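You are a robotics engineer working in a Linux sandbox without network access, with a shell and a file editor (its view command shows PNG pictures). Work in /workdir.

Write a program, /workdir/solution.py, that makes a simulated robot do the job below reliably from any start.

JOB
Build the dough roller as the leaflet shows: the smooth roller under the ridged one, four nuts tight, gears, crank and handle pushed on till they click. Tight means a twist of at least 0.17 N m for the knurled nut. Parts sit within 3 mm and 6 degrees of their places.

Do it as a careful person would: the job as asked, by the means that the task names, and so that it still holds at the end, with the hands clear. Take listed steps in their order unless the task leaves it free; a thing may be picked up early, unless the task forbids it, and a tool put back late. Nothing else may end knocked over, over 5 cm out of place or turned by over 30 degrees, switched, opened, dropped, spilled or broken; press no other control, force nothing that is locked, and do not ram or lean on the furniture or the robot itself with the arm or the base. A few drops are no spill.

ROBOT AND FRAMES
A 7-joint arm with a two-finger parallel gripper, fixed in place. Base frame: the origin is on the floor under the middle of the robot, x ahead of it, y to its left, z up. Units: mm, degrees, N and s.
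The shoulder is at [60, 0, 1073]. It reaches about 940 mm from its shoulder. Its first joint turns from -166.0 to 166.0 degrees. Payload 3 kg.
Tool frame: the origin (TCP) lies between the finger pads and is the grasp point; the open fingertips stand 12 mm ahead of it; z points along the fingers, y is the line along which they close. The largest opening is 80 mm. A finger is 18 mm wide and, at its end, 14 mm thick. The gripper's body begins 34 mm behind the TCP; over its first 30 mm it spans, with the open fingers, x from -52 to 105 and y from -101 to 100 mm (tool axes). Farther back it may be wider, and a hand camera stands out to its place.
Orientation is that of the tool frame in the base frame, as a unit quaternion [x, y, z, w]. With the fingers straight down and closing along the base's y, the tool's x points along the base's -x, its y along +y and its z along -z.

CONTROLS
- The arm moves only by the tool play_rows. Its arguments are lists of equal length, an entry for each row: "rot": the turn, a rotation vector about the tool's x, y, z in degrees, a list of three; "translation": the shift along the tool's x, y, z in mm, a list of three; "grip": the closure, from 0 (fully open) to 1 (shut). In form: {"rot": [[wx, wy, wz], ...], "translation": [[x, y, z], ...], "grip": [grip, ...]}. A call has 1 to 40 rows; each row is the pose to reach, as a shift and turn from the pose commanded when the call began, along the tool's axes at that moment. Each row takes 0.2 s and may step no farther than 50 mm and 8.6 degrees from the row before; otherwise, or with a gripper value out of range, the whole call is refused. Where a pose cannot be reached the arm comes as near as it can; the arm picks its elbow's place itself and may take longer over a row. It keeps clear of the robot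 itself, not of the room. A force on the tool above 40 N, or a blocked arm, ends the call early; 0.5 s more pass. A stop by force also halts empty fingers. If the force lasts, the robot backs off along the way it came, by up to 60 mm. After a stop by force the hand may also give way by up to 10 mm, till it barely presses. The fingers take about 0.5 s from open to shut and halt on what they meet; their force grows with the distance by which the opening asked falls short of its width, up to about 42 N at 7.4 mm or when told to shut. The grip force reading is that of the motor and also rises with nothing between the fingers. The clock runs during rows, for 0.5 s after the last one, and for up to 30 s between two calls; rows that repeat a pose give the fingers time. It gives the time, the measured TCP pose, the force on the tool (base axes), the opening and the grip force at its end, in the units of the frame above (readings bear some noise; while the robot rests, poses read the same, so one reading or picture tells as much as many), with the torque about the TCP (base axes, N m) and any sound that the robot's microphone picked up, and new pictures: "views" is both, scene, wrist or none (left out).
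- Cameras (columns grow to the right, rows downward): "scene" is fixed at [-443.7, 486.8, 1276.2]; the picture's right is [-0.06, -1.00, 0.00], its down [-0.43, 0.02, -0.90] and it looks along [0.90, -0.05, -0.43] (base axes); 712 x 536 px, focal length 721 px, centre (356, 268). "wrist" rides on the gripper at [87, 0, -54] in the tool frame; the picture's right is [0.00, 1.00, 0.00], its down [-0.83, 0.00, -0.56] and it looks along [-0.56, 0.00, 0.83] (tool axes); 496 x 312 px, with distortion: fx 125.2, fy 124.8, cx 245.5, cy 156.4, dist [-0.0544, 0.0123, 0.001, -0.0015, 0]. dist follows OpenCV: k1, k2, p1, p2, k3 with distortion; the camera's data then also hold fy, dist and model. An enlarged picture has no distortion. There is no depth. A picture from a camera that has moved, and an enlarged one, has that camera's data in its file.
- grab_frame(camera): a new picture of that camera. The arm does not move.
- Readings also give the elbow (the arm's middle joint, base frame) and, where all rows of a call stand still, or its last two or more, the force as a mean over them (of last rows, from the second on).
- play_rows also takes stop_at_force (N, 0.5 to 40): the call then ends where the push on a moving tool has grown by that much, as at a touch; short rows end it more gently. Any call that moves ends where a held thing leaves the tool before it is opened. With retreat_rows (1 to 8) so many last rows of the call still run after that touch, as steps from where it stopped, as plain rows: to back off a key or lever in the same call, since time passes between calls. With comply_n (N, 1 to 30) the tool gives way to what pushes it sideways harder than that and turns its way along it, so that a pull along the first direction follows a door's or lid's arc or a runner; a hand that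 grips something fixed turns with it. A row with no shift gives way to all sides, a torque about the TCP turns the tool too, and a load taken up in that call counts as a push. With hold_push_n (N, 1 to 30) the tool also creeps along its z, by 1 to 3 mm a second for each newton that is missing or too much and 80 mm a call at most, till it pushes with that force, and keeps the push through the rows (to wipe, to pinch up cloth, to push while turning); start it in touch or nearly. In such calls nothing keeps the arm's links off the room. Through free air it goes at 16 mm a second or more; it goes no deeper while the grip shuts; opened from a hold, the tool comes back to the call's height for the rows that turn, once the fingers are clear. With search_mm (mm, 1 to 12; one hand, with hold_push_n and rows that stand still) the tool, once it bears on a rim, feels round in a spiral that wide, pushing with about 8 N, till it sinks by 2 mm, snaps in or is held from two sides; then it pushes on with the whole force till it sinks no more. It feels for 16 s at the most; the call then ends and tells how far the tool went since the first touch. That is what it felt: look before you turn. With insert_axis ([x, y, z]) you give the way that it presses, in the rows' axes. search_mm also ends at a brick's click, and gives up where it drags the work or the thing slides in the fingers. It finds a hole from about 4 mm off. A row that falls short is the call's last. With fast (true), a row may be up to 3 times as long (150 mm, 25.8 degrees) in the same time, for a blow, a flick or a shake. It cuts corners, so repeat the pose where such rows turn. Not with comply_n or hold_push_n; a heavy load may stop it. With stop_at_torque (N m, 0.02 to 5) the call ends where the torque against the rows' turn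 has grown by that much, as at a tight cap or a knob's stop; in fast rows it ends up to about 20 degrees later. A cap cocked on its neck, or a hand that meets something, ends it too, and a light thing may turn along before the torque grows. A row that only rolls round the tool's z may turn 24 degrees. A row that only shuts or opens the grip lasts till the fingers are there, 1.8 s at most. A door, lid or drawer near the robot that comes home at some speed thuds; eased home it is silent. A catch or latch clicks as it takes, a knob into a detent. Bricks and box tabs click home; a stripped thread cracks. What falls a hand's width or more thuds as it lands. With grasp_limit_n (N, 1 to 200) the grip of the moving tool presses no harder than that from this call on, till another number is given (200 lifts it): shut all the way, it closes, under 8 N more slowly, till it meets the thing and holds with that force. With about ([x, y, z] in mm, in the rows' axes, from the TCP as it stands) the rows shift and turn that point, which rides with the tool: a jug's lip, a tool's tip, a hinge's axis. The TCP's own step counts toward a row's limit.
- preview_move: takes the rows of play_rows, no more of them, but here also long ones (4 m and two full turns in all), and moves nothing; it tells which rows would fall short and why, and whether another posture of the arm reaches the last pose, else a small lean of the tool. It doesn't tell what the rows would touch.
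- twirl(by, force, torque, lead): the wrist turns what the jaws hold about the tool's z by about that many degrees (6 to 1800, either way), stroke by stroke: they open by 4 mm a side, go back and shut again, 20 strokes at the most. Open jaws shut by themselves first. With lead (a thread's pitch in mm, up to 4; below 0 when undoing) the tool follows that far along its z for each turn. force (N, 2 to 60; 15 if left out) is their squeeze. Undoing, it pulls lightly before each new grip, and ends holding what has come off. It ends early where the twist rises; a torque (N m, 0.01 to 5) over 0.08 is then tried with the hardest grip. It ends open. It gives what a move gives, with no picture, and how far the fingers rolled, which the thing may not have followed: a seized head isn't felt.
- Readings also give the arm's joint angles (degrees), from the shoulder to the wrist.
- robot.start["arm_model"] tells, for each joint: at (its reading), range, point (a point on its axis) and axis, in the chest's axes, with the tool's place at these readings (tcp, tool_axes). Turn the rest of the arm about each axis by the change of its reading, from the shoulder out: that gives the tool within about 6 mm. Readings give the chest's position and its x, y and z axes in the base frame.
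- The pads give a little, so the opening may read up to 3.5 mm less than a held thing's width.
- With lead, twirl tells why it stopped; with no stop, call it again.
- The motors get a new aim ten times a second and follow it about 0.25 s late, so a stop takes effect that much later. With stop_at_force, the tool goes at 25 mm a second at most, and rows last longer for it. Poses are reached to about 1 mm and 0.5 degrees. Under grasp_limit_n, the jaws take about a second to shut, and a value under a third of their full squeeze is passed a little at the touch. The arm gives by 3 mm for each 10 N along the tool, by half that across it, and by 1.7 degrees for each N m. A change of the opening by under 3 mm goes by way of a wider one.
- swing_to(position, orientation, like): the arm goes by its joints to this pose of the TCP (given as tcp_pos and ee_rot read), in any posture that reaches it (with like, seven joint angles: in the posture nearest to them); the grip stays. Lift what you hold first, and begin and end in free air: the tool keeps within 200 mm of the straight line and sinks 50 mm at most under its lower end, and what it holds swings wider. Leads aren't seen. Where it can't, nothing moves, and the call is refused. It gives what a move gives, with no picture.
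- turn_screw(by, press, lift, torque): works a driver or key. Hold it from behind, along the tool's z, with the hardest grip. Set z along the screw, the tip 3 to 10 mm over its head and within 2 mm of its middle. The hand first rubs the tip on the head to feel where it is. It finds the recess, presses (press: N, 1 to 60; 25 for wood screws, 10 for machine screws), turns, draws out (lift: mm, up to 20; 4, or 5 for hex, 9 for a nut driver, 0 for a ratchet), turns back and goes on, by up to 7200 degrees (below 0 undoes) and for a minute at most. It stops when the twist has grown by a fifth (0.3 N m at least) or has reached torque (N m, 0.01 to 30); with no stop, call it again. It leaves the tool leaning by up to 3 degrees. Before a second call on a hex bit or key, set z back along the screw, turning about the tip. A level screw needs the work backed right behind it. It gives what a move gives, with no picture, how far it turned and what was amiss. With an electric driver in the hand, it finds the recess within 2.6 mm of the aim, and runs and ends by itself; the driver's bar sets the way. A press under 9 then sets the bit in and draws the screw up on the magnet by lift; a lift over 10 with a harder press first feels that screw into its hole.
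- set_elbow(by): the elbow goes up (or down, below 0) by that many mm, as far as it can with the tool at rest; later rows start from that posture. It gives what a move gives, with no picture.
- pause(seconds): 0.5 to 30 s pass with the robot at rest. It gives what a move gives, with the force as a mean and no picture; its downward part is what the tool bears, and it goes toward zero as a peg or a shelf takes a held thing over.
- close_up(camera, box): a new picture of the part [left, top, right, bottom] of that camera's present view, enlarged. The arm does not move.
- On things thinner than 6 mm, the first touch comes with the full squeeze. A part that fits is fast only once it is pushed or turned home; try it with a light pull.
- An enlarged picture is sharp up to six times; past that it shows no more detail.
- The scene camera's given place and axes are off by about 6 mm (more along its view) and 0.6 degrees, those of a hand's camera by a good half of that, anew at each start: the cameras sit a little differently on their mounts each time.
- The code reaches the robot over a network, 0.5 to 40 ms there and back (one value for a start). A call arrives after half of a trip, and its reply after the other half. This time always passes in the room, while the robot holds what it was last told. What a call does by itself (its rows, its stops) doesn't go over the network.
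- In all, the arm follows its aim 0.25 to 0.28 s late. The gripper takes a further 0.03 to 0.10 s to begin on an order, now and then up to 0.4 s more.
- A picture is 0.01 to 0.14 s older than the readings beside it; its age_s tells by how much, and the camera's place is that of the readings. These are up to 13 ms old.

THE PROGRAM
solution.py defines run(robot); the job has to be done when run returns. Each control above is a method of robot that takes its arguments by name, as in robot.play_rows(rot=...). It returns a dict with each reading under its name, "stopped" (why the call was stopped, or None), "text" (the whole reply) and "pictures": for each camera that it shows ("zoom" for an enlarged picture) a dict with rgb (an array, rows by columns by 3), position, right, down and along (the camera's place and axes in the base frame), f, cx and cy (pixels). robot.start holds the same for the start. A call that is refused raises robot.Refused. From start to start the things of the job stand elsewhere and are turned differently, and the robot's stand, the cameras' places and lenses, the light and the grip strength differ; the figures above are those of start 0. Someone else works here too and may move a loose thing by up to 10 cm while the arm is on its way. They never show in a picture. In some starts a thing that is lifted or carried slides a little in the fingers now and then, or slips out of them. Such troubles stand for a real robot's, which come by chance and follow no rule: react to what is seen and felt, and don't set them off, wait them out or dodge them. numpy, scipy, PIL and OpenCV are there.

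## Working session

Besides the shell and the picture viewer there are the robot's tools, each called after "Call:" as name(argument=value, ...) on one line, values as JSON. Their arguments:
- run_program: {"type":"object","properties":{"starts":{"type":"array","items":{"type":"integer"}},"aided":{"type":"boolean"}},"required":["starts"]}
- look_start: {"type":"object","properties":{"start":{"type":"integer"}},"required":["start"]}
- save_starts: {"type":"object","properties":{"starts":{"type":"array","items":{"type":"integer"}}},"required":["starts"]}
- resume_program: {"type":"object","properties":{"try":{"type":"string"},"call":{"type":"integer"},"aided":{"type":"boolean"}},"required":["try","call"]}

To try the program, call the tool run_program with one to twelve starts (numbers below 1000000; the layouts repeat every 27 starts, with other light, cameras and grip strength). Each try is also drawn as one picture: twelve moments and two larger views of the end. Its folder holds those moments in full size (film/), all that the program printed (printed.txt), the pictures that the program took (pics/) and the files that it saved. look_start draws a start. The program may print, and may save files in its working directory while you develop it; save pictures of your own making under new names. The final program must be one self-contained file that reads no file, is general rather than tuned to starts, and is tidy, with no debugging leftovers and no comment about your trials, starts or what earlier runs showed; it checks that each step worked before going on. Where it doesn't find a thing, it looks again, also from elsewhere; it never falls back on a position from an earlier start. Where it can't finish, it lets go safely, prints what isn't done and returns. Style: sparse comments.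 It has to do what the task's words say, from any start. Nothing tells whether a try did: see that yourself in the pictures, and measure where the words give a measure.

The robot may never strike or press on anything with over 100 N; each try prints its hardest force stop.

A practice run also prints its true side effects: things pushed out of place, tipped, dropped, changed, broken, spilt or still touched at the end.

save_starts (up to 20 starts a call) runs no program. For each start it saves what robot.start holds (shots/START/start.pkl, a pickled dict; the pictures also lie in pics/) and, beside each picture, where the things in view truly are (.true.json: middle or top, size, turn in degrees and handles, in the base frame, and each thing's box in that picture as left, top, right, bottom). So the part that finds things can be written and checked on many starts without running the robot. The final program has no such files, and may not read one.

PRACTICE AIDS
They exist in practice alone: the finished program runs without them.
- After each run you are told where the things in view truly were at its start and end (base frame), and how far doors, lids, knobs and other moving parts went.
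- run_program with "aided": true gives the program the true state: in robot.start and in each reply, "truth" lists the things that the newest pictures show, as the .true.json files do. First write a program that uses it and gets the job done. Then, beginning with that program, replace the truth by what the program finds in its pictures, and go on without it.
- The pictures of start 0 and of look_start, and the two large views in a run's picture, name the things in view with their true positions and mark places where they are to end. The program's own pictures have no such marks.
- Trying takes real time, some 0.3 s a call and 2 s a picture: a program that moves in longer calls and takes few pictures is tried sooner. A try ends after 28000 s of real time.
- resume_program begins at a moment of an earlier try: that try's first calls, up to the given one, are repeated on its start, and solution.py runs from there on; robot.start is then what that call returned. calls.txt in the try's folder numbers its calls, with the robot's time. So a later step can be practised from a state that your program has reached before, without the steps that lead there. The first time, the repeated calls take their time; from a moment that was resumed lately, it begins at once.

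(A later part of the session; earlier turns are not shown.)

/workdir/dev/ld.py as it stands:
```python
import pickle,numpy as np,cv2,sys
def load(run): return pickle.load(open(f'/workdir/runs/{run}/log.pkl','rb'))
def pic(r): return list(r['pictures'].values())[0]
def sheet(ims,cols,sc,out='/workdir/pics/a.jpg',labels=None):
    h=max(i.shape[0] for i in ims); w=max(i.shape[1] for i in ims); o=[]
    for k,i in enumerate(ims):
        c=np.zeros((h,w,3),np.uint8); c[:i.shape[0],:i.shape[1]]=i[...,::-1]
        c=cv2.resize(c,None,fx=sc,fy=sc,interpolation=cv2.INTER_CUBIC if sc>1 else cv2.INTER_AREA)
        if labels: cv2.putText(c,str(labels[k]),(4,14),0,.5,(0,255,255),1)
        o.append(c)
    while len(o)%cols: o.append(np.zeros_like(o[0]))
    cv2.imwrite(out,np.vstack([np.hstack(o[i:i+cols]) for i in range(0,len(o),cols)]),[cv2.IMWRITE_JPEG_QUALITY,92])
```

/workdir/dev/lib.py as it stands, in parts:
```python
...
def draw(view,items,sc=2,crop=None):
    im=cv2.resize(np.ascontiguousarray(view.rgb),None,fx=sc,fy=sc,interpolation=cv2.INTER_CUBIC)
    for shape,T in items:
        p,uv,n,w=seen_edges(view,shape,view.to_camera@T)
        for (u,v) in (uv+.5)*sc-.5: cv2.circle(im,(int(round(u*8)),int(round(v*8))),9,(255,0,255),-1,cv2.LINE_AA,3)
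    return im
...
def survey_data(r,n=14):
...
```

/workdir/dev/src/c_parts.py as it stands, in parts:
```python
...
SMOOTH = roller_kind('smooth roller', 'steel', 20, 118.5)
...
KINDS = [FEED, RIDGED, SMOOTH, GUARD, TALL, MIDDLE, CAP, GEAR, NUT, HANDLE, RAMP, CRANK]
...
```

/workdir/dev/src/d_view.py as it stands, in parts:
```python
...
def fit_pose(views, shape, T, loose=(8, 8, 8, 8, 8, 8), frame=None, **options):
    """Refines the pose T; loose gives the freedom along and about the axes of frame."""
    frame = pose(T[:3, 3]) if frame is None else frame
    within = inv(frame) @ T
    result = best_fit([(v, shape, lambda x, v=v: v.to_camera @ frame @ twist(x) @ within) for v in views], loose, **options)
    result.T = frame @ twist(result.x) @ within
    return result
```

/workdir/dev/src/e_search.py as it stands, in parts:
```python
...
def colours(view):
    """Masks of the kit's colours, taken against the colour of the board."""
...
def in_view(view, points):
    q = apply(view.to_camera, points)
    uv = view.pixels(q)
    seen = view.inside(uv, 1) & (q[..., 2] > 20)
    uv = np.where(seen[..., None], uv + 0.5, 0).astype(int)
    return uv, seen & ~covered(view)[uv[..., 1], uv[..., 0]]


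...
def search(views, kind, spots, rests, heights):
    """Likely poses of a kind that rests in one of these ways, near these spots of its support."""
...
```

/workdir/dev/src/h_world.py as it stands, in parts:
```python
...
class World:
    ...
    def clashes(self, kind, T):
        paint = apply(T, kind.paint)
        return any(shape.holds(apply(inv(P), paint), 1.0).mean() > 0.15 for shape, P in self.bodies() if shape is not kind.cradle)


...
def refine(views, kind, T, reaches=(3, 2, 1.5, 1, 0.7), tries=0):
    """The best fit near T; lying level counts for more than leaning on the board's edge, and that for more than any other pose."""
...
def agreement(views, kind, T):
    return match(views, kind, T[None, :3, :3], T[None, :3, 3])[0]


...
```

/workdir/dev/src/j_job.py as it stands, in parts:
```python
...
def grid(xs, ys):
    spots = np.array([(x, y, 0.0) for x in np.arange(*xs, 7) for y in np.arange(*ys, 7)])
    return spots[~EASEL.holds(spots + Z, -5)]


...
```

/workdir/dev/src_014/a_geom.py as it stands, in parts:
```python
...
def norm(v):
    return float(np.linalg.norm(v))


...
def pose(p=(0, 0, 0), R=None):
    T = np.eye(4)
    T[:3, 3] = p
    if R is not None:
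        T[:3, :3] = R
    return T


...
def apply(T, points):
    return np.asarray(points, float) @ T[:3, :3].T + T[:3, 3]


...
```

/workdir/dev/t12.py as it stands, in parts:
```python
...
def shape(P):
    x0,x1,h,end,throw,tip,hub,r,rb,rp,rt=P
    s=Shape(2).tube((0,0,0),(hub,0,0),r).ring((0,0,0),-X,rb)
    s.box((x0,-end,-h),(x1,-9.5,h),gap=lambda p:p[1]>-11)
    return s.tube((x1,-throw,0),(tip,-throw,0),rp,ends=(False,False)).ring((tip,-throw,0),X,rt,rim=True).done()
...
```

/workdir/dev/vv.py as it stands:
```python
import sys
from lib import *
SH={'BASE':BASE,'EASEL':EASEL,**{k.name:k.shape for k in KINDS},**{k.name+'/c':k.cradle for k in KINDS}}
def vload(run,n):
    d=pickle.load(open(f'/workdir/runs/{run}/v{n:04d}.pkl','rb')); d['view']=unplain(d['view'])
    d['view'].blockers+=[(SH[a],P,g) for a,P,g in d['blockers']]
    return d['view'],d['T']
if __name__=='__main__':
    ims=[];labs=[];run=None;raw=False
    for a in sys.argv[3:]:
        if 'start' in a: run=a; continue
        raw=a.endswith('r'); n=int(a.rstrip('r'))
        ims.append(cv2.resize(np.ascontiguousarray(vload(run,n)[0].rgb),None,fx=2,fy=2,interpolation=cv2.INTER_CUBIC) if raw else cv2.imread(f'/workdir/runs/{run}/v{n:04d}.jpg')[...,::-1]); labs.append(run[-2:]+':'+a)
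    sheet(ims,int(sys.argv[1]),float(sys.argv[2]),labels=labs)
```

View /workdir/pics/a.jpg

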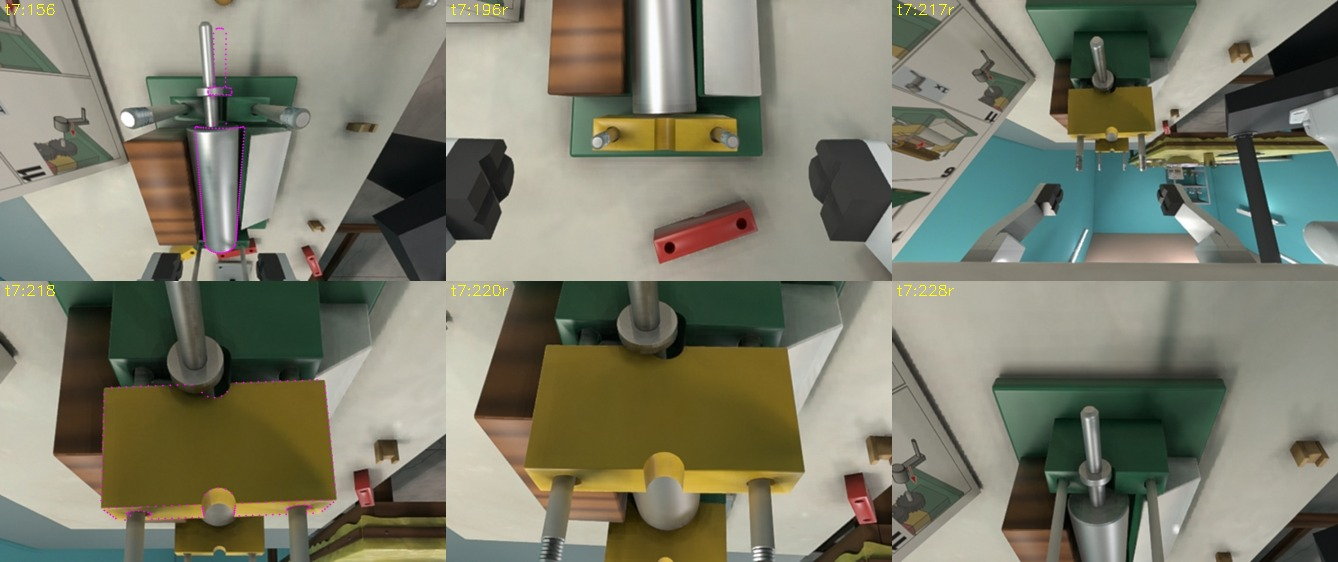

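```bash
cd /workdir/dev; W=150 ./L 015_start14 | grep -v "\] go " | awk '/STEP outlet/{f=1} f' | head -22; echo ...; W=150 ./L 015_start14 | grep -v "\] go " | awk '/STEP smooth/{f=1} f' | head -24;  echo ...; W=150 ./L 015_start14 | grep -v "\] go " | grep -B12 -A12 "roller crank is not where"
```

```text
[58 96 284] STEP outlet ramp
[58 96 288] plan outlet ramp True 44.00 [-15. 0. -3.] c0.3 tilt0 lean(+0.0 +0.0) spin139 z22 op59 sh0 | c0.8 tilt0 lean(+0.0 +0.0) spin-0 z38 op50 sh0
[61 133 311] look outlet ramp 0.24 0.74 moved [-8.98 -1.14 -0.01] [-0.01 0.04 1.41]
[61 133 311] TROUBLE the outlet ramp is not where it was
[64 136 321] found outlet ramp 1.35 [-276.18 192.05 25.02] [0. -0. 1.]
[64 136 323] plan outlet ramp False 44.00 [-30. 0. -3.] c1.5 tilt0 lean(+0.0 +0.0) spin145 z22 op59 sh0 | c0.6 tilt0 lean(+0.0 +0.0) spin135 z22 op59 
[67 147 330] look outlet ramp 0.89 0.91 moved [0.16 0.27 -0.03] [-0.03 -0.01 -0.14]
[67 147 330] plan outlet ramp False 44.00 [-30. 0. -3.] c1.7 tilt0 lean(+0.0 -0.0) spin145 z22 op59 sh0 | c0.6 tilt0 lean(+0.0 +0.0) spin135 z22 op59 
[69 152 333] at grasp [0.33 -0.47 -0.5] [-0.03 0.18 -0.11] None
[70 154 337] gripped 43.80 44.00 [0.1 -0.44 0.3]
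[72 155 343] hold outlet ramp 0.80 [-0.26 -0.98 0.56 -0.2 -0.45 -0.01] [0.73 0.19 0.87 0.71 1.11 0.67]
[75 161 353] hold outlet ramp 0.75 [-0.32 -0.27 0. -0.24 -0.76 0.22] [0.72 0.2 0.81 0.76 1.09 0.65]
[76 165 360] set down outlet ramp [0.9 -0.05 1.62] [1.28 -0.29 -1.4] c0.6 tilt0 lean(+0.0 +0.0) spin135 z22 op59 sh0 |
[78 168 365] plan outlet ramp True 44.00 [-15. 0. -3.] c0.2 tilt0 lean(+0.0 +0.0) spin135 z22 op59 sh0 | c0.7 tilt0 lean(+0.0 +0.0) spin-0 z38 op50 sh
[80 170 367] look outlet ramp 0.93 0.91 moved [0.49 -0.04 0.12] [0.03 -0.02 0.35]
[80 170 367] plan outlet ramp True 44.00 [-15. 0. -3.] c0.1 tilt0 lean(+0.0 +0.0) spin135 z22 op59 sh0 | c0.7 tilt0 lean(+0.0 +0.0) spin-0 z38 op50 sh
[82 174 369] at grasp [0.31 0.71 -0.23] [0.42 -0.08 -0.22] None
[83 176 373] gripped 44.10 44.00 [0.12 -0.12 0.1]
[85 178 379] hold outlet ramp 0.80 [0.22 -1.84 -1.39 0.96 -0.71 -0.86] [0.56 0.25 0.9 1.1 1.06 0.58]
[85 178 379] fit c1.4 tilt1 lean(-0.0 +0.0) spin-1 z36 op50 sh0 |
[87 187 392] elbow (0.65 0.50) [92.2 7. -41.3 130.8 7.5 43.5 91.1] [50.9 5.07 0.16 131.17 0.95 42.79 96.17]
[89 189 396] hold outlet ramp 0.78 [1.53 0.18 0.38 -0.03 0.9 0.08] [0.47 0.24 0.75 0.8 0.88 0.48]
...
[193 387 789] STEP smooth roller
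[223 426 836] elbow (2.12 0.33) [71.2 11.1 -49.5 111.8 9.8 60.8 62.3] [24.22 7.78 0.04 111.59 0.26 60.48 68.94]
[232 432 871] TROUBLE the smooth roller was not found
[235 464 890] elbow (0.65 0.15) [37.8 21.1 -29.1 96. 11.4 65.7 -39.4] [12.66 18.81 0.04 96.17 0.23 64.89 -32.59]
[263 499 932] elbow (1.22 0.40) [71.2 11.7 -49.7 111.5 10.5 60.8 61.7] [24.22 7.78 0.04 111.59 0.26 60.48 68.94]
[272 505 957] TROUBLE the smooth roller was not found
[275 527 971] elbow (0.79 0.20) [38. 21. -29.2 96.1 11.4 65.5 -39.5] [12.66 18.81 0.04 96.17 0.23 64.89 -32.59]
[303 563 1015] elbow (0.65 0.19) [71.8 11.8 -50.2 111.4 10.4 61.4 62.] [24.22 7.78 0.04 111.59 0.26 60.48 68.94]
[312 569 1045] TROUBLE the smooth roller was not found
[315 597 1059] elbow (0.58 0.13) [37.1 20.8 -28.1 96.1 10.9 65.5 -39.5] [12.66 18.81 0.04 96.17 0.23 64.89 -32.59]
[343 632 1099] elbow (1.98 0.08) [71.5 12.1 -50. 111. 10.8 61.2 61.8] [24.22 7.78 0.04 111.59 0.26 60.48 68.94]
[352 638 1129] TROUBLE the smooth roller was not found
[355 667 1145] elbow (0.62 0.40) [38.3 21. -29.5 96.2 11.3 65.4 -39.5] [12.66 18.81 0.04 96.17 0.23 64.89 -32.59]
[383 700 1185] elbow (1.34 0.52) [70.7 11. -48.7 112. 9.7 60.5 62.7] [24.22 7.78 0.04 111.59 0.26 60.48 68.94]
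[392 706 1212] TROUBLE the smooth roller was not found
[395 731 1225] elbow (1.40 0.23) [36.8 20.7 -27.9 96.2 10.8 65.3 -39.3] [12.66 18.81 0.04 96.17 0.23 64.89 -32.59]
[410 740 1251] found smooth roller 0.72 [-19.01 -159.08 22.06] [0. 0.01 1.]
[410 740 1251] twin smooth roller 5.56 1.00
[410 740 1252] plan smooth roller True 40.00 [0. 0. 3.] c0.2 tilt0 lean(+0.0 -0.0) spin179 z25 op55 sh0 | c6.5 tilt0 lean(+0.0 +0.0) spin-180 z74 op46
[413 758 1266] look smooth roller 0.77 0.91 moved [-1. 0. 0.05] [-0. 0.02 0.78]
[413 758 1266] twin smooth roller 5.92 1.00
[413 758 1266] plan smooth roller True 40.00 [0. 0. 3.] c0.0 tilt0 lean(+0.0 +0.0) spin-180 z25 op55 sh0 | c6.5 tilt0 lean(+0.0 +0.0) spin-180 z74 op4
[415 766 1270] at grasp [0.06 -0.85 0.15] [0.2 -0.22 0.4] None
[416 767 1272] gripped 39.40 40.00 [-1.18 -1.72 0.5]
...
[937 1798 3283] hold gear 0.67 [-0.24 -0.96 -2.35 0.25 0.71 0.01] [1.04 0.26 0.66 0.98 1.65 0.95]
[937 1798 3283] fit c0.1 tilt8 lean(-0.1 -0.0) spin-180 z118 op46 sh0 |
[940 1803 3294] hold gear 0.71 [0.77 -0.03 -0.59 0.01 0.01 -0.01] [1. 0.18 0.66 0.99 1.74 0.96]
[941 1803 3296] base now 0.79 220 [-0.86 1.14 0.05 0.02] [0.42 0.24 0.33 0.28]
[943 1807 3301] before [16.82 -0.49 0.05] 0.25 None
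[944 1809 3314] at [-1.49 0.52 0.6] 0.25 [4.24 -0.37 -0.2] heard: snap
[945 1811 3322] released 45.60 [0.02 0.14 -0.11] 
[948 1815 3328] base now 0.78 528 [-0.72 1.41 0.13 -0.09] [0.29 0.13 0.27 0.21]
[949 1815 3330] placed gear 0.66 98 0.91 [-1.6 1.51 1.05] [0. -0.16 -0.04] [93.08 -0.66 114.05]
[949 1815 3330] STEP roller crank
[949 1815 3335] plan roller crank True 64.00 [21. -21. 8.] c2.4 tilt30 lean(-0.5 -0.0) spin-180 z27 op79 sh0 | c1.2 tilt33 lean(-0.5 +0.2) spin-176 z7
[952 1825 3343] look roller crank 0.85 0.27 moved [-0.29 0.59 -0.06] [0.04 0.02 -0.32]
[952 1825 3343] TROUBLE the roller crank is not where it was
[955 1830 3350] found roller crank 1.32 [334.97 8.08 18.99] [0. -0. 1.]
[955 1830 3355] plan roller crank True 64.00 [21. -21. 8.] c2.8 tilt45 lean(-0.7 -0.0) spin0 z27 op79 sh0 | c1.8 tilt45 lean(-0.7 -0.0) spin0 z79 op70
[957 1840 3365] look roller crank 0.70 0.91 moved [1.6 -1.01 0.03] [-0. 0. -0.92]
[957 1840 3365] plan roller crank True 64.00 [21. -21. 8.] c2.1 tilt15 lean(-0.3 +0.0) spin-0 z27 op79 sh0 | c1.6 tilt47 lean(-0.3 +0.7) spin6 z62 op7
[960 1848 3371] at grasp [-0.05 0.2 0.37] [-0.08 0.03 -0.36] None
[961 1849 3377] gripped 63.60 64.00 [-0.12 -0.06 0.05]
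[963 1851 3382] hold roller crank 0.88 [2.29 -0.91 -1.31 0.96 0.05 -0.23] [0.26 0.13 0.23 0.46 0.59 0.39]
[963 1851 3382] fit c1.6 tilt48 lean(-0.3 +0.7) spin6 z61 op70 sh0 |
[966 1857 3391] hold roller crank 0.95 [-0.05 -0.47 -0.48 0.14 -0.03 0.14] [0.28 0.12 0.25 0.45 0.63 0.4]
[967 1857 3393] base now 0.75 364 [-1.17 -2.17 -0.31 0.07] [0.18 0.26 0.2 0.25]
[971 1867 3409] elbow (3.99 0.39) [39.4 0.2 38.6 134.3 -9.3 37.4 39.4] [79.36 -0.18 -1.42 134.02 -8.85 37.78 39.36]
[972 1867 3420] relocate 0.70 2595 [-0.98 -2.86 0.38] -0.05
```

```bash
cd /workdir/dev; W=150 ./L 015_start0 | grep -v "\] go " | grep -B3 -A8 "is not where"; echo ...;  W=150 ./L 015_start9 | grep -v "\] go " | grep -B3 -A8 "ramp is not where"
```

```text
[69 146 390] STEP feed block
[69 146 393] plan feed block False 76.00 [44. -12. 0.] c3.1 tilt25 lean(-0.3 +0.3) spin149 z34 op80 sh0 | c2.0 tilt60 lean(-0.9 +0.0) spin-0 z99 op80 
[72 157 403] look feed block 0.30 0.61 moved [1.74 0.45 0.86] [1.03 0.79 -0.55]
[72 157 403] TROUBLE the feed block is not where it was
[75 161 409] found feed block 1.40 [-474.19 15.03 40.04] [-0.09 -0.1 0.99]
[75 161 409] twin feed block 10.43 0.99
[75 161 409] plan feed block True 44.00 [-15. 0. 28.] c0.2 tilt8 lean(+0.1 +0.0) spin148 z69 op59 sh0 | c0.5 tilt0 lean(+0.0 +0.0) spin180 z82 op50 sh
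[77 164 412] look feed block 1.00 0.88 moved [0.67 1.75 -7.89] [-1.86 -0.2 -0.64]
[77 164 412] twin feed block 6.88 0.99
[77 164 413] plan feed block True 44.00 [-15. 0. 28.] c0.2 tilt8 lean(+0.1 +0.0) spin148 z62 op59 sh0 | c0.5 tilt0 lean(+0.0 +0.0) spin180 z82 op50 sh
[80 170 417] at grasp [-0.85 -0.25 0.58] [0.27 -0.06 0.13] None
[81 171 421] gripped 43.80 44.00 [0.18 0.28 -0.12]
...
[38 49 198] STEP outlet ramp
[38 49 219] plan outlet ramp False 44.00 [45. 0. -3.] c2.3 tilt0 lean(+0.0 +0.0) spin110 z22 op59 sh0 | c1.7 tilt0 lean(+0.0 +0.0) spin-135 z22 op59 s
[41 85 241] look outlet ramp 0.20 0.88 moved [1.48 0.64 -0.33] [-0.03 0.07 3.69]
[41 85 241] TROUBLE the outlet ramp is not where it was
[45 91 262] found outlet ramp 1.61 [-138.65 159.04 25.] [0. -0. 1.]
[45 91 265] plan outlet ramp False 44.00 [-30. 0. -3.] c0.8 tilt0 lean(+0.0 +0.0) spin116 z22 op59 sh0 | c0.6 tilt0 lean(+0.0 +0.0) spin90 z22 op59 sh
[48 104 274] look outlet ramp 0.89 0.91 moved [0.29 0.06 -0.01] [-0.01 0.02 0.12]
[48 104 274] plan outlet ramp False 44.00 [-30. 0. -3.] c0.7 tilt0 lean(-0.0 +0.0) spin116 z22 op59 sh0 | c0.6 tilt0 lean(+0.0 +0.0) spin90 z22 op59 s
[50 109 277] at grasp [0.15 -0.15 -0.86] [0.27 -0.13 -0.44] None
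[51 111 281] gripped 44.00 44.00 [-0.03 -0.25 0.31]
[53 113 285] hold outlet ramp 0.83 [-0.33 -0.17 -0.29 0.42 -0.9 -0.26] [0.61 0.21 0.63 0.75 1.08 0.59]
[56 118 297] hold outlet ramp 0.78 [0.09 -0.09 0.31 -0.41 0.07 0.48] [0.62 0.21 0.68 0.76 1.15 0.61]
```

```bash
cd /workdir/dev; sed -n 20,45p lib.py; cat ld.py | grep -n "def " ; python - <<'E'
from lib import *
views,frame=survey_data('015_start14',40)
print(len(views))
T=pose((-20,-160,22)); ims=[]
for v in views:
    uv,seen=in_view(v,apply(T,SMOOTH.paint))
    if seen.mean()>.9:
        m=colours(v)['steel']; print(m[uv[:,1],uv[:,0]].mean(), v.cast, agreement([v],SMOOTH,T))
        im=v.rgb.copy(); im2=im.copy(); im2[m]=(im2[m]*0.5+np.array([127,0,127])).astype(np.uint8)
        ims+=[im,im2]
from vv import vload
v,T=vload('015_start14',952); m=colours(v)['steel']; im=v.rgb.copy(); im2=im.copy(); im2[m]=(im2[m]*0.5+np.array([127,0,127])).astype(np.uint8); ims+=[im,im2]
sheet(ims[-12:],4,0.8)
E
```

```text
    if isinstance(t,dict): return {k:unplain(v) for k,v in t.items()}
    return t
def kept(run,name):
    return unplain(pickle.load(open(glob.glob(f'/workdir/runs/{run}*/{name}.pkl')[0],'rb')))
import json
def truth(s):
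    s=int(str(s).split('start')[-1]); L={}
    for f in glob.glob(f'/workdir/shots/{s}/pics/*.true.json'):
        for t in json.load(open(f))['things']: L[(t['name'],tuple(t['centre']))]=t
    return list(L.values())

def survey_data(r,n=14):
    d=kept(r,'survey')
    if 'kit' in d:
        cal=kept(r,'calibration')
        for v in cal+d['views']:
            m=inv(v.given)@v.T; v.given=inv(d['kit'])@v.given; v.correct(m); v.blockers=[(b[0],inv(d['kit'])@b[1],b[2]) for b in v.blockers]
        c=board_colour(cal)
        for v in d['views']: v.cast=c
    return d['views'][:n],d.get('kit',d.get('frame'))

def pic_of(run,n,kind='zoom'):
    f=glob.glob(f'/workdir/runs/{run}/pics/{n:03d}_{kind}.png')[0]
    d=json.load(open(f[:-4]+'.json')); d['rgb']=cv2.imread(f)[...,::-1].copy(); return d
def zooms(run): return sorted(int(os.path.basename(f)[:3]) for f in glob.glob(f'/workdir/runs/{run}/pics/*_zoom.png'))
def call_map(run):
2:def load(run): return pickle.load(open(f'/workdir/runs/{run}/log.pkl','rb'))
3:def pic(r): return list(r['pictures'].values())[0]
4:def sheet(ims,cols,sc,out='/workdir/pics/a.jpg',labels=None):
12
1.0 [1.04 1.02 0.93] 0.1768173814630833
1.0 [1.04 1.02 0.93] 0.2461873755163076
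0.7777777777777778 [1.04 1.02 0.93] 0.17796512880909537
```

View /workdir/pics/a.jpg

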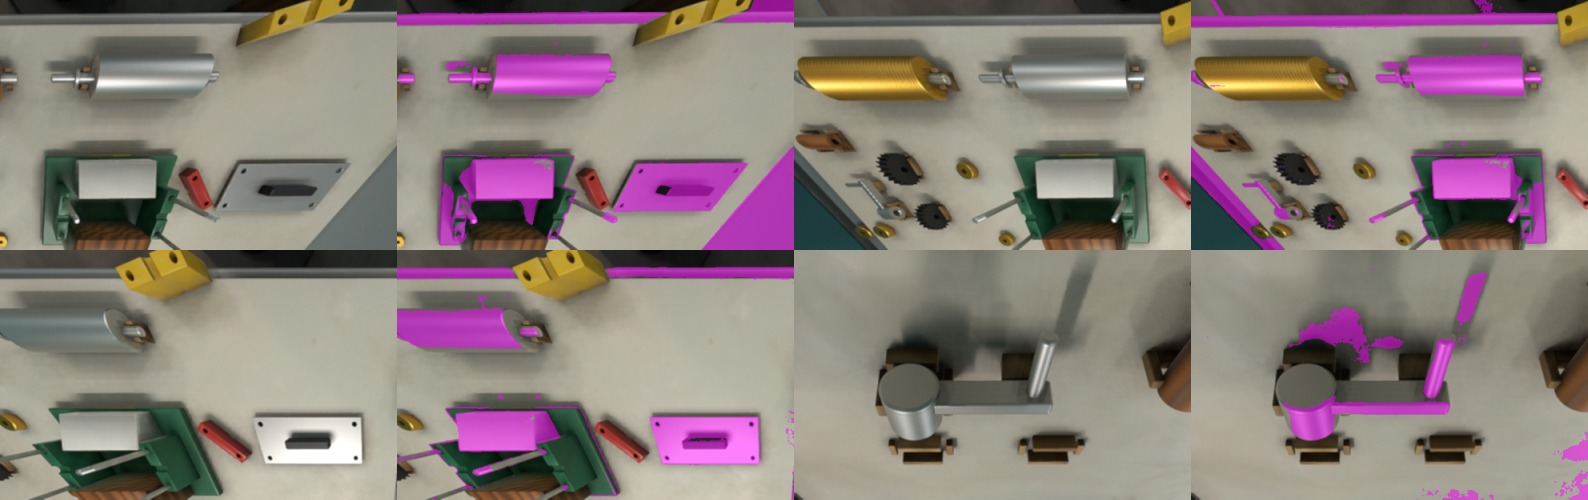

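```bash
cd /workdir/dev; cat > t14.py <<'E'
from lib import *
import lib,sys
lib.note=lambda *a:None
spots=grid((-600,540),(-250,270))
for r in sys.argv[2:]:
    views,frame=survey_data(r,40); w=World()
    for kind in [k for k in KINDS if k.name.startswith(tuple(sys.argv[1].split(',')))]:
        out=[]
        for T in search(views,kind,spots,kind.usual,(0,-10)):
            if not w.clashes(kind,T):
                fit=refine(views,kind,T,(3,2,1.5,1)); out.append((round(fit.share,2),round(float(agreement(views,kind,fit.T)),2),np.round(fit.T[:3,3]).astype(int).tolist()))
        out.sort(key=lambda o:-o[0]-o[1])
        seen=[]
        for o in out:
            if all(norm(np.subtract(o[2],p[2]))>12 for p in seen): seen.append(o)
        print(r,len(views),kind.name,[(float(a),b,c) for a,b,c in seen[:3]],flush=True)
E
python t14.py smooth,roller 015_start14 008_start14 015_start9 015_start0 015_start7 008_start2 008_start19 > /tmp/a.txt 2>&1 & python t14.py smooth,roller 014_start3 014_start5 014_start6 014_start8 014_start1; wait; cat /tmp/a.txt; cat src/d_view.py | sed -n 60,164p
```

```text
014_start3 12 smooth roller [(0.68, 0.37, [-20, -160, 22]), (0.47, 0.22, [-3, -160, 22]), (0.44, 0.21, [-285, -14, 22])]
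014_start3 12 roller crank [(0.93, 0.45, [335, 10, 19]), (0.54, 0.15, [367, -34, 19]), (0.49, 0.14, [445, 278, 19])]
014_start5 12 smooth roller [(0.69, 0.36, [-21, -160, 22]), (0.47, 0.24, [-5, -160, 22]), (0.44, 0.22, [-271, -13, 20])]
014_start5 12 roller crank [(0.93, 0.5, [335, 10, 19]), (0.46, 0.22, [-468, 94, 10]), (0.42, 0.26, [-430, -50, 11])]
014_start6 12 smooth roller [(0.73, 0.46, [-20, -160, 22]), (0.51, 0.28, [-6, -160, 20]), (0.45, 0.27, [11, -160, 22])]
014_start6 12 roller crank [(0.94, 0.46, [335, 10, 19]), (0.57, 0.21, [360, 13, 11]), (0.49, 0.17, [361, -34, 19])]
014_start8 12 smooth roller [(0.72, 0.39, [-20, -160, 22]), (0.47, 0.23, [-4, -160, 22]), (0.44, 0.21, [-284, -13, 20])]
014_start8 12 roller crank [(0.92, 0.47, [335, 10, 19]), (0.56, 0.21, [360, 13, 11]), (0.46, 0.24, [-454, -156, 20])]
014_start1 12 smooth roller [(0.67, 0.33, [-20, -160, 22]), (0.46, 0.2, [-32, -160, 20]), (0.44, 0.21, [2, -160, 20])]
014_start1 12 roller crank [(0.94, 0.46, [335, 10, 19]), (0.6, 0.25, [-462, -224, 19]), (0.58, 0.25, [-472, -136, 19])]
015_start14 12 smooth roller [(0.45, 0.27, [-19, -159, 22]), (0.43, 0.19, [-270, -13, 20]), (0.3, 0.19, [10, -159, 22])]
015_start14 12 roller crank [(0.82, 0.43, [337, 9, 19]), (0.47, 0.17, [367, -35, 19]), (0.49, 0.14, [357, 16, 11])]
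008_start14 28 smooth roller [(0.46, 0.28, [-19, -159, 22]), (0.38, 0.22, [459, -124, -1]), (0.38, 0.2, [459, -138, 8])]
008_start14 28 roller crank [(0.83, 0.47, [335, 9, 20]), (0.53, 0.19, [367, -35, 19]), (0.47, 0.17, [360, 10, 11])]
015_start9 12 smooth roller [(0.6, 0.34, [-20, -160, 22]), (0.45, 0.2, [-283, -13, 20]), (0.32, 0.19, [-35, -155, 22])]
015_start9 12 roller crank [(0.87, 0.45, [335, 9, 19]), (0.54, 0.26, [441, -197, 11]), (0.55, 0.19, [360, 13, 11])]
015_start0 12 smooth roller [(0.7, 0.38, [-20, -160, 22]), (0.47, 0.27, [-271, -14, 22]), (0.49, 0.24, [-7, -160, 22])]
015_start0 12 roller crank [(0.94, 0.47, [335, 10, 19]), (0.56, 0.22, [359, 14, 11]), (0.4, 0.17, [-261, -228, -1])]
015_start7 12 smooth roller [(0.7, 0.36, [-20, -161, 22]), (0.46, 0.23, [2, -161, 22]), (0.47, 0.21, [-284, -13, 20])]
015_start7 12 roller crank [(0.91, 0.48, [335, 9, 19]), (0.49, 0.16, [361, -34, 19]), (0.42, 0.2, [-336, -230, -1])]
008_start2 28 smooth roller [(0.69, 0.37, [-20, -160, 22]), (0.4, 0.23, [459, -141, -6]), (0.34, 0.21, [9, -159, 22])]
008_start2 28 roller crank [(0.9, 0.45, [335, 10, 19]), (0.55, 0.21, [359, 12, 11]), (0.57, 0.19, [367, -34, 19])]
008_start19 28 smooth roller [(0.77, 0.41, [-20, -160, 22]), (0.41, 0.22, [2, -160, 22]), (0.34, 0.22, [458, -59, 8])]
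008_start19 28 roller crank [(0.94, 0.54, [335, 10, 19]), (0.59, 0.17, [366, -35, 19]), (0.53, 0.16, [360, 12, 11])]
            back = inv(T)
            hidden |= shape.hides(apply(back, self.eye), apply(back, points), grow)
        return hidden

    def sample(self, image, uv):
        uv = uv.astype(np.float32)
        flat = uv.reshape(len(uv), -1, 2)
        out = cv2.remap(image, flat[..., 0], flat[..., 1], cv2.INTER_LINEAR, borderMode=cv2.BORDER_REPLICATE)
        return out.reshape(uv.shape[:-1] + image.shape[2:])

    def find_edges(self, uv, normals, reach):
        """Offset along each normal to the likeliest edge, and that edge's contrast."""
        steps = np.arange(-2 * int(reach + 3), 2 * int(reach + 3) + 1) * 0.5
        along = normals[:, ::-1] * [1, -1]
        grid = (uv[:, None, None] + steps[None, :, None, None] * normals[:, None, None]
                + np.array([-1.2, 0, 1.2])[None, None, :, None] * along[:, None, None])
        profile = self.sample(self.smooth, grid).mean(2)
        slope = np.linalg.norm(profile[:, 2:] - profile[:, :-2], axis=2)
        left, mid, right = slope[:, :-2], slope[:, 1:-1], slope[:, 2:]
        at = steps[2:-2]
        merit = np.where((mid >= left) & (mid > right), np.sqrt(mid), 0) * np.exp(-(at / reach) ** 2)
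        i, best = np.arange(len(uv)), merit.argmax(1)
        l, m, r = left[i, best], mid[i, best], right[i, best]
        fine = np.clip(0.25 * (r - l) / np.maximum(2 * m - l - r, 1e-3), -0.25, 0.25)
        return at[best] + fine, np.where(merit[i, best] > 0, m, 0)


def seen_edges(view, shape, M, world=None):
    """The shape's edge points that the view shows; M takes the shape to the camera."""
    points, ways, weights = shape.outline(inv(M)[:3, 3])
    q = apply(M, points)
    uv = view.pixels(q)
    along = view.pixels(apply(M, points + 0.1 * ways)) - uv
    keep = view.inside(uv) & (q[:, 2] > 10) & (np.linalg.norm(along, axis=1) > 0.025 * view.focal[0] / np.abs(q[:, 2]))
    if view.blockers and keep.any():
        keep &= ~view.blocked(apply(view.T, q))
    return points[keep], uv[keep], unit(along[keep])[:, ::-1] * [1, -1], weights[keep]


class Fit:
    """Parameters x, the share of edges found, their spread in pixels, and how well x is fixed."""

    def __init__(self, x, share, spread, count, sigma):
        self.x, self.share, self.spread, self.count, self.sigma = x, share, spread, count, sigma


def fit_edges(terms, loose, reaches=(4, 3, 2, 1.2, 0.8, 0.6), x0=None):
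    """Fits parameters to edges. A term is (view, shape, f), where f(x) takes the shape to the camera."""
    loose = np.asarray(loose, float)
    x = np.zeros(len(loose)) if x0 is None else np.array(x0, float)
    result = Fit(x, 0.0, 9.0, 0, loose)
    for reach in reaches:
        J, e, w, prior, scale = [], [], [], [], []
        for view, shape, place in terms:
            M = place(x)
            points, uv, normals, weights = seen_edges(view, shape, M)
            if len(points) < 3:
                continue
            pixels = max(1.5, reach * view.focal[0] / np.median(apply(M, points)[:, 2]))
            offset, contrast = view.find_edges(uv, normals, min(pixels, 30))
            J.append(np.column_stack([((view.pixels(apply(place(x + d), points)) - uv) * normals).sum(1) / 0.01
                                      for d in 0.01 * np.eye(len(x))]))
            e.append(offset)
            w.append(weights * np.clip((contrast - 0.8) / 4, 0, 1))
            prior.append(weights)
            scale.append(np.full(len(uv), pixels))
        if not J:
            return result
        J = np.vstack(J)
        e, w, prior, scale = (np.concatenate(a) for a in (e, w, prior, scale))
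        dx = np.zeros(len(x))
        for width in (1.0, 0.6, 0.35, 0.35):
            robust = w / (1 + ((e - J @ dx) / np.maximum(width * scale, 0.7)) ** 2) ** 2
            H = (J.T * robust) @ J / 4 + np.diag(loose ** -2.0)
            dx = np.linalg.solve(H, J.T @ (robust * e) / 4 - x / loose ** 2)
        x = x + dx
        left = np.abs(e - J @ dx)
        near = np.clip(2.0 - left, 0, 1)
        result = Fit(x, float((w * near).sum() / prior.sum()),
                     float(np.sqrt((w * near * left ** 2).sum() / max((w * near).sum(), 1e-9))),
                     int(len(e)), np.sqrt(np.diag(np.linalg.inv(H))))
    return result


def best_fit(terms, loose, tries=0, good=0.88, **options):
    """Fits from further starting points while too few of the edges are found."""
    loose, dice = np.asarray(loose, float), np.random.default_rng(0)
    best = fit_edges(terms, loose, **options)
    for k in range(tries):
        if best.share > good:
            break
        kick = dice.normal(size=len(loose)) * loose
        x0 = best.x + kick * (dice.random(len(loose)) < 0.4) if k % 2 else kick * 0.8
        fit = fit_edges(terms, loose, x0=x0, **options)
        best = max(best, fit, key=lambda f: f.share - 0.004 * ((f.x / loose) ** 2).sum())
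    return best


def fit_pose(views, shape, T, loose=(8, 8, 8, 8, 8, 8), frame=None, **options):
    """Refines the pose T; loose gives the freedom along and about the axes of frame."""
    frame = pose(T[:3, 3]) if frame is None else frame
    within = inv(frame) @ T
    result = best_fit([(v, shape, lambda x, v=v: v.to_camera @ frame @ twist(x) @ within) for v in views], loose, **options)
    result.T = frame @ twist(result.x) @ within
    return result
```

```bash
cd /workdir/dev; sed -n 1,58p src/d_view.py | grep -n -A8 "def smooth"; cat t13.py | head -50; python - <<'E'
from lib import *
from vv import vload
ims=[]
views,frame=survey_data('015_start14',40)
T=pose((-20,-160,22))
for v in views:
    uv,seen=in_view(v,apply(T,SMOOTH.paint))
    if seen.mean()>.9:
        f=fit_pose([v],SMOOTH.shape,T,(3,3,.3,.2,.2,2),reaches=(3,2,1.5,1)); print(f.share,f.T[:3,3])
        im=draw(v,[(SMOOTH.shape,T)],4); c=uv.mean(0)*4
        ims.append(im[max(0,int(c[1])-200):,max(0,int(c[0])-500):][:400,:1000])
for n in (413,):
    v,T=vload('015_start14',n); ims.append(draw(v,[(SMOOTH.shape,T)],2)[100:500])
ims=[cv2.copyMakeBorder(i,0,400-i.shape[0],0,1000-i.shape[1],0) for i in ims]
sheet(ims,2,0.8)
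E
```

```text
25:    def smooth(self):
26-        """Brightness and two colour differences."""
27-        if self._smooth is None:
28-            mix = np.array([[1 / 3, 1 / 3, 1 / 3], [-1.3, 0, 1.3], [-0.7, 1.4, -0.7]])
29-            self._smooth = cv2.GaussianBlur(cv2.transform(np.sqrt(self.rgb.astype(np.float32) + 8) * 16, mix), (0, 0), 0.8)
30-        return self._smooth
31-
32-    def pixels(self, q):
33-        """Pixels of points in the camera's frame."""
from vv import *
import re,glob
KN={k.name:k for k in KINDS}
def gather(name,most=24):
    V=[]
    for f in sorted(glob.glob('/workdir/runs/014*/log.txt')):
        run=f.split('/')[-2]; first=False
        for l in open(f):
            if 'gripped' in l: first=True
            m=re.match(r'\[(\d+) .*\] (look|hold) %s (\S+) (.*)'%name,l)
            if not m or float(m[3])<.7: continue
            v,T=vload(run,int(m[1])); v.blockers=v.blockers[:1]
            if m[2]=='look':
                R=at_rest(KN[name],T,v.eye)
                if R and abs(T[0,3])<400 and T[1,3]>-175: V.append([v,min(R,key=lambda P:norm(P-T)),'b',None])
            elif first:
                first=False; x=np.array(m[4].split(']')[0].strip('[').split(),float); A=v.hand[0][:3,:3]
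                if norm(x[:3])<2.5: V.append([v,pose(T[:3,3]-A@x[:3],turn(-A@x[3:])@T[:3,:3]),'h',v.hand[0]])
    return V[:most]
def calibrate_shape(shape,P,V,loose={'b':(3,3,.2,.2,.2,5),'h':(.5,.7,.5,1,1.5,1)}):
    P=np.array(P,float)
    for it,reach in enumerate((1.2,1,.8,.7,.6)):
        sh=shape(P); out=[]; xs=[]; H=np.diag(np.full(len(P),1.0)); g=np.zeros(len(P)); alt=[shape(P+.02*e) for e in np.eye(len(P))]
        for v,T,m,fr in V:
            f=fit_pose([v],sh,T,loose[m],fr,reaches=(2,1.5,1,reach)); out.append(f.share)
            if m=='h': xs.append(fit_pose([v],sh,T,(2,.7,2,1,3,1),fr,reaches=(2,1.5,1,.7,.5)).x)
            M=v.to_camera@f.T; pts,uv,nr,w=seen_edges(v,sh,M); k=v.focal[0]/np.median(apply(M,pts)[:,2])
            px=max(1.5,reach*k); off,con=v.find_edges(uv,nr,px)
            w=w*np.clip((con-.8)/4,0,1)/(1+(off/max(.5*px,.7))**2)**2*min(9/k**2/4,.25); Jp=[]
            for a in alt:
                p2=a.outline(inv(M)[:3,3])[0]; d,j=cKDTree(p2).query(pts); Jp.append(np.where(d<.1,((v.pixels(apply(M,p2[j]))-uv)*nr).sum(1)/.02,0))
            Jp=np.array(Jp).T; F=pose(f.T[:3,3]) if fr is None else fr
            Jx=np.array([((v.pixels(apply(v.to_camera@F@twist(d)@inv(F)@f.T,pts))-uv)*nr).sum(1)/.01 for d in .01*np.eye(6)]).T
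            A=(Jx.T*w)@Jx+np.diag(np.array(loose[m],float)**-2); B=(Jx.T*w)@Jp
            H+=(Jp.T*w)@Jp-B.T@np.linalg.solve(A,B); g+=Jp.T@(w*off)-B.T@np.linalg.solve(A,Jx.T@(w*off)-f.x/np.array(loose[m])**2)
        if it in(0,4): print(P,'%.3f'%np.mean(out),'hold',np.mean(xs,0),np.std(xs,0)[:3],len(xs),len(V))
        P+=np.linalg.solve(H,g)
def block(height,notches):
    def f(P):
        hx,hy,dh,rh,rn,sp=P; h=height/2+dh
        s = Shape(2.5).box((-hx, -hy, -h), (hx, hy, h), gap=lambda p: abs(p[1]) < 6.5 and np.sign(p[2]) in notches)
        h=height/2
        for side in (-1, 1):
            for y in (-sp, sp): s.ring((0, y, side * h), side * Z, rh)
            for end in notches:
                s.ring((side * 8, 0, end * h), side * X, rn, arc=-end * Z, weight=1.5)
                s.edge((-8, side * rn, end * h), (8, side * rn, end * h), end * Z)
        return s.done()
    return f
def handle(P):
0.6253433150974578 [ -19.43 -161.98   22.  ]
0.5361401935094117 [ -18.84 -160.38   22.02]
0.6770344979534539 [ -19.63 -158.34   22.01]
```

View /workdir/pics/a.jpg

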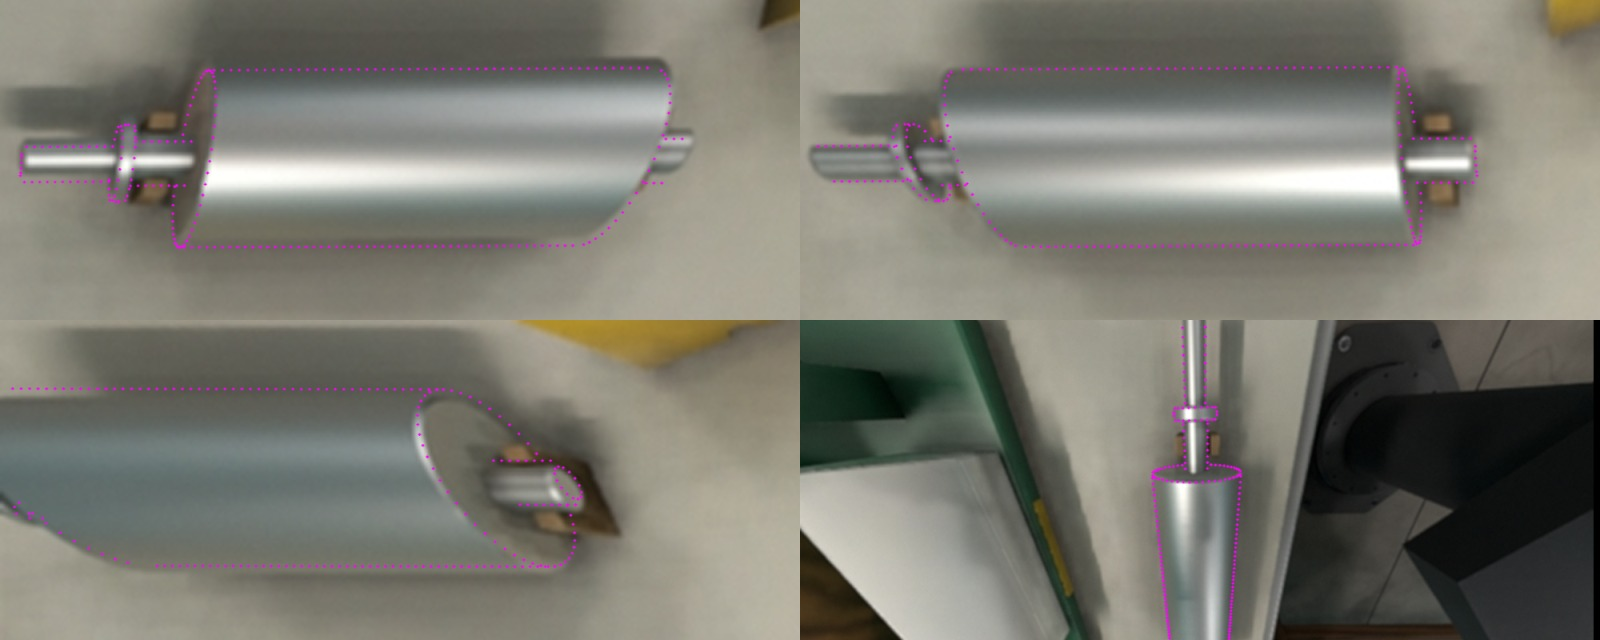

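```bash
cd /workdir/dev; for s in 14 7 9 8 0 1; do echo == $s; W=200 ./L 015_start$s | grep -E "\] (base|mount|touch|frame) [^n]" | head -5; W=200 ./L 015_start$s | grep "base now" | sed -E 's/.*now [0-9.]+ [0-9]+ \[([^]]*)\].*/\1/' | awk 'NR<=24{printf "(%s %s %s) ", $1,$2,$3} END{print ""}'; done
```

```text
== 14
[5 5 8] base 0.47 0.33 0.70 [529.79 430.14 704.99]
[8 7 12] base 0.74 0.98 0.39 [430.73 434.3 744.77]
[14 19 24] mount [1.27 1.2 4.85 0.16 -0.11 -0.05 -0.5 3.05 -4.16 -0.19 -0.23 -0.02] 0.95 0.45 3
[18 26 33] touch 2.68 [-0.55 -1.13 3.55]
[19 28 35] mount [0.14 0.09 -0. 0. -0. -0.08 -0.21 -1.05 -0.28 -0.04 -0.01 0.06] 0.93 0.53 3
(-0.48 -1.07 0.21) (-1.43 -2.16 0.04) (0.87 -0.65 0.09) (0.85 -0.54 -0.14) (-0.09 0.49 -0.05) (0.83 0.65 -0.) (-0.12 -0.95 -0.07) (0.36 -0.96 -0.27) (2.41 -0.98 -0.13) (1.05 0.61 0.57) (0.95 0.99 0.54) (0.3 0.22 -0.14) (0.19 0.62 0.04) (0.77 0.59 -0.) (-0.14 0.41 0.03) (0.2 0.73 0.05) (0.83 0.22 0.51) (0.5 1.18 0.61) (0.41 1.21 0.28) (0.33 0.55 0.01) (0.34 0.67 -0.14) (-0.26 -0.3 -0.03) (-0.42 -0.57 -0.18) (0. -0.38 -0.02) 
== 7
[4 3 7] base 0.62 0.75 0.46 [505.55 359. 746.79]
[12 20 24] mount [-3.66 0.51 3.51 0.09 -0.38 -0.23 1.55 2.45 10.02 -0.12 -0.14 -0.16] 0.96 0.36 4
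[16 28 32] touch 1.88 [-0.01 -1.46 4.11]
[17 29 35] mount [0.04 -0.06 -0.01 -0. -0. -0.02 -0.12 -0.79 -0.08 -0.02 0.02 -0.01] 0.95 0.48 4
[17 29 35] frame [503.32 361.85 752.2] [-0.1 -0.03]
(0.24 0.69 0.11) (0.78 -0.17 0.4) (0.07 -0.37 0.02) (-0.13 -0.78 -0.26) (0.34 -0.16 0.01) (-0.22 -0.01 0.06) (1.24 0.07 -0.17) (1.34 0.17 -0.2) (0.66 -1.27 -0.09) (0.64 0.09 -0.25) (-0.39 -0.54 -0.01) (-0.69 -0.09 0.03) (1.65 0.16 -0.42) (1.09 0.16 -0.38) (1.34 0.33 -0.16) (1.3 0.34 -0.17) (1.43 1.27 -0.26) (1.32 1.27 -0.3) (1.53 1.27 -0.29) (1.44 1.01 -0.23) (1.36 1.31 -0.29) (1.41 1.26 -0.23) (1.6 1.26 -0.36) (1.17 1.07 -0.26) 
== 9
[5 5 7] base 0.59 0.93 0.41 [539.32 330.87 750.32]
[16 25 27] mount [3.08 -3.39 -0.43 -0.02 -0.02 0.25 -4.92 -1.24 -1.32 0.1 0.19 -0.16] 0.95 0.45 5
[20 33 35] touch 2.42 [-0.37 -1.42 3.81]
[21 34 38] mount [0.07 -0.1 -0.01 -0. -0. 0.01 -0.11 -1.26 0.13 -0.07 0.02 -0.04] 0.92 0.61 5
[21 34 38] frame [539.06 326.18 752.29] [-0.18 0.01]
(-1.12 0.4 0.1) (-1.26 -0.04 0.07) (-0.62 -1. 0.17) (-0.3 -1.29 0.24) (-0.4 -0.12 -0.02) (-0.34 0.14 -0.04) (1.34 0.25 -0.23) (1.68 0.15 -0.44) (0.09 -0.68 0.1) (0.36 -0.16 0.19) (-0.43 -0.11 -0.05) (-0.03 -0.08 -0.03) (-0.59 -0.06 -0.05) (-0.67 -0.35 0.1) (0.12 -0.64 -0.17) (0.21 -0.17 -0.01) (0.65 0.1 -0.27) (0.1 0.07 -0.08) (0.09 -0.35 0.05) (0.36 -0.11 -0.23) (0.17 0.05 -0.01) (0.07 -0.19 -0.25) (0.37 -0.37 0.01) (0.65 -0.29 -0.12) 
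== 8
[4 3 6] base 0.63 0.96 0.40 [611.93 -153.97 752.25]
[15 23 25] mount [-3.92 0.1 -2.28 -0.07 0.08 -0.26 3.4 -0.14 0.7 0.21 0.09 0.32] 0.96 0.36 5
[19 31 34] touch 2.14 [1. -2.81 4.38]
[20 32 36] mount [-0. -0.11 -0.01 -0. -0. -0. 0.17 -1.17 0.15 -0.08 -0.03 -0.04] 0.94 0.52 5
[20 32 36] frame [611.91 -150.05 752.09] [-0.09 0.12]
(0.12 0.26 0.05) (0.65 -0.38 0.22) (-0.32 -1.17 0.16) (-0.03 -0.59 -0.09) (0.06 -0.72 -0.03) (0.07 -0.44 -0.1) (1.3 0. -0.47) (1.74 -0.08 -0.6) (0.4 -0.2 -0.58) (0.52 -0. -0.33) (-0.31 -0.43 -0.08) (-0.38 -0.21 0.03) (1.4 0.12 -0.31) (1.56 0.22 -0.48) (0.52 -0.36 -0.6) (0.48 -0.28 -0.2) (0.28 -0.44 -0.21) (-0.08 -0.05 -0.1) (0.33 -0.03 -0.17) (0.56 0.11 -0.31) (0.28 -0.02 -0.01) (0.18 -0.17 -0.39) (-0. -0.48 -0.09) (-0.64 0.09 0.04) 
== 0
[4 3 7] base 0.66 0.97 0.31 [616.02 402.16 746.19]
[12 17 21] mount [-0.98 -7.98 4.24 -0.29 -0.05 -0.1 0.48 -1.37 -8.09 0.34 -0.09 0.03] 0.97 0.35 4
[16 25 30] touch 1.81 [-0.08 -1.58 3.68]
[17 26 32] mount [-0.15 -0.17 -0.01 -0.01 -0. -0.02 0.13 -0.86 -0.11 -0.03 -0.01 0.01] 0.95 0.47 4
[17 26 32] frame [609.46 397.17 752.19] [0.01 -0.03]
(-0.27 0.85 0.15) (-0.38 0.55 0.25) (0.1 0.27 0.08) (0.34 0.31 -0.) (-0.19 -0.09 -0.05) (-0.17 -0. -0.07) (0.62 0.5 -0.1) (1.33 0.55 -0.16) (0.48 0.45 -0.15) (0.81 0.15 -0.02) (-0.17 -0.2 -0.03) (0.03 0.29 -0.05) (-0.56 0.19 -0.02) (-0.2 0.24 -0.11) (0.79 0.33 -0.16) (0.81 0.41 -0.08) (0.33 0.07 -0.11) (0.33 -0.18 -0.09) (0.21 -0.42 -0.19) (-0.35 -0.69 -0.31) (0.64 0.09 -0.01) (0.09 0.37 -0.3) (1.29 0.12 -0.29) (0.27 -0.05 -0.08) 
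== 1
[4 3 6] base 0.55 0.96 0.32 [608.94 403.2 749.38]
[14 22 25] mount [3.91 -2.2 1.11 -0.13 -0.21 -0.11 -2.44 0.82 -2.27 0.19 -0.21 -0.04] 0.95 0.46 5
[18 30 34] touch 1.84 [-0.13 -1.8 4.03]
[19 31 37] mount [0.12 0.03 -0.01 -0. 0. 0.07 -0.43 -1.17 -0.18 -0.11 0.07 -0.12] 0.93 0.53 5
[19 31 37] frame [610.26 398.81 752.3] [-0.14 -0.2]
(0.47 -0.86 -0.01) (0.18 -1.19 0.04) (0.32 -1.21 0.12) (0.3 -1.1 0.1) (0.17 -0.62 -0.02) (-0.37 0.13 -0.02) (1.54 -0.29 -0.35) (1.45 -0.2 -0.5) (0.77 -0.64 -0.39) (0.7 -0.24 0.05) (-0.32 -0.07 -0.01) (-0.31 0.02 0.) (0.99 -0.34 -0.21) (1.07 -0.11 -0.39) (0.71 -0.36 -0.52) (0.51 -0.11 0.25) (0.64 -0.04 -0.1) (1.14 0.12 -0.07) (-1. -0.61 -0.15) (-1.25 -0.63 -0.28) (0. -0.21 0.01) (-0.54 -1.33 -0.22) (-0.06 -1.05 -0.11) (-0.73 -0.8 -0.35) 
```

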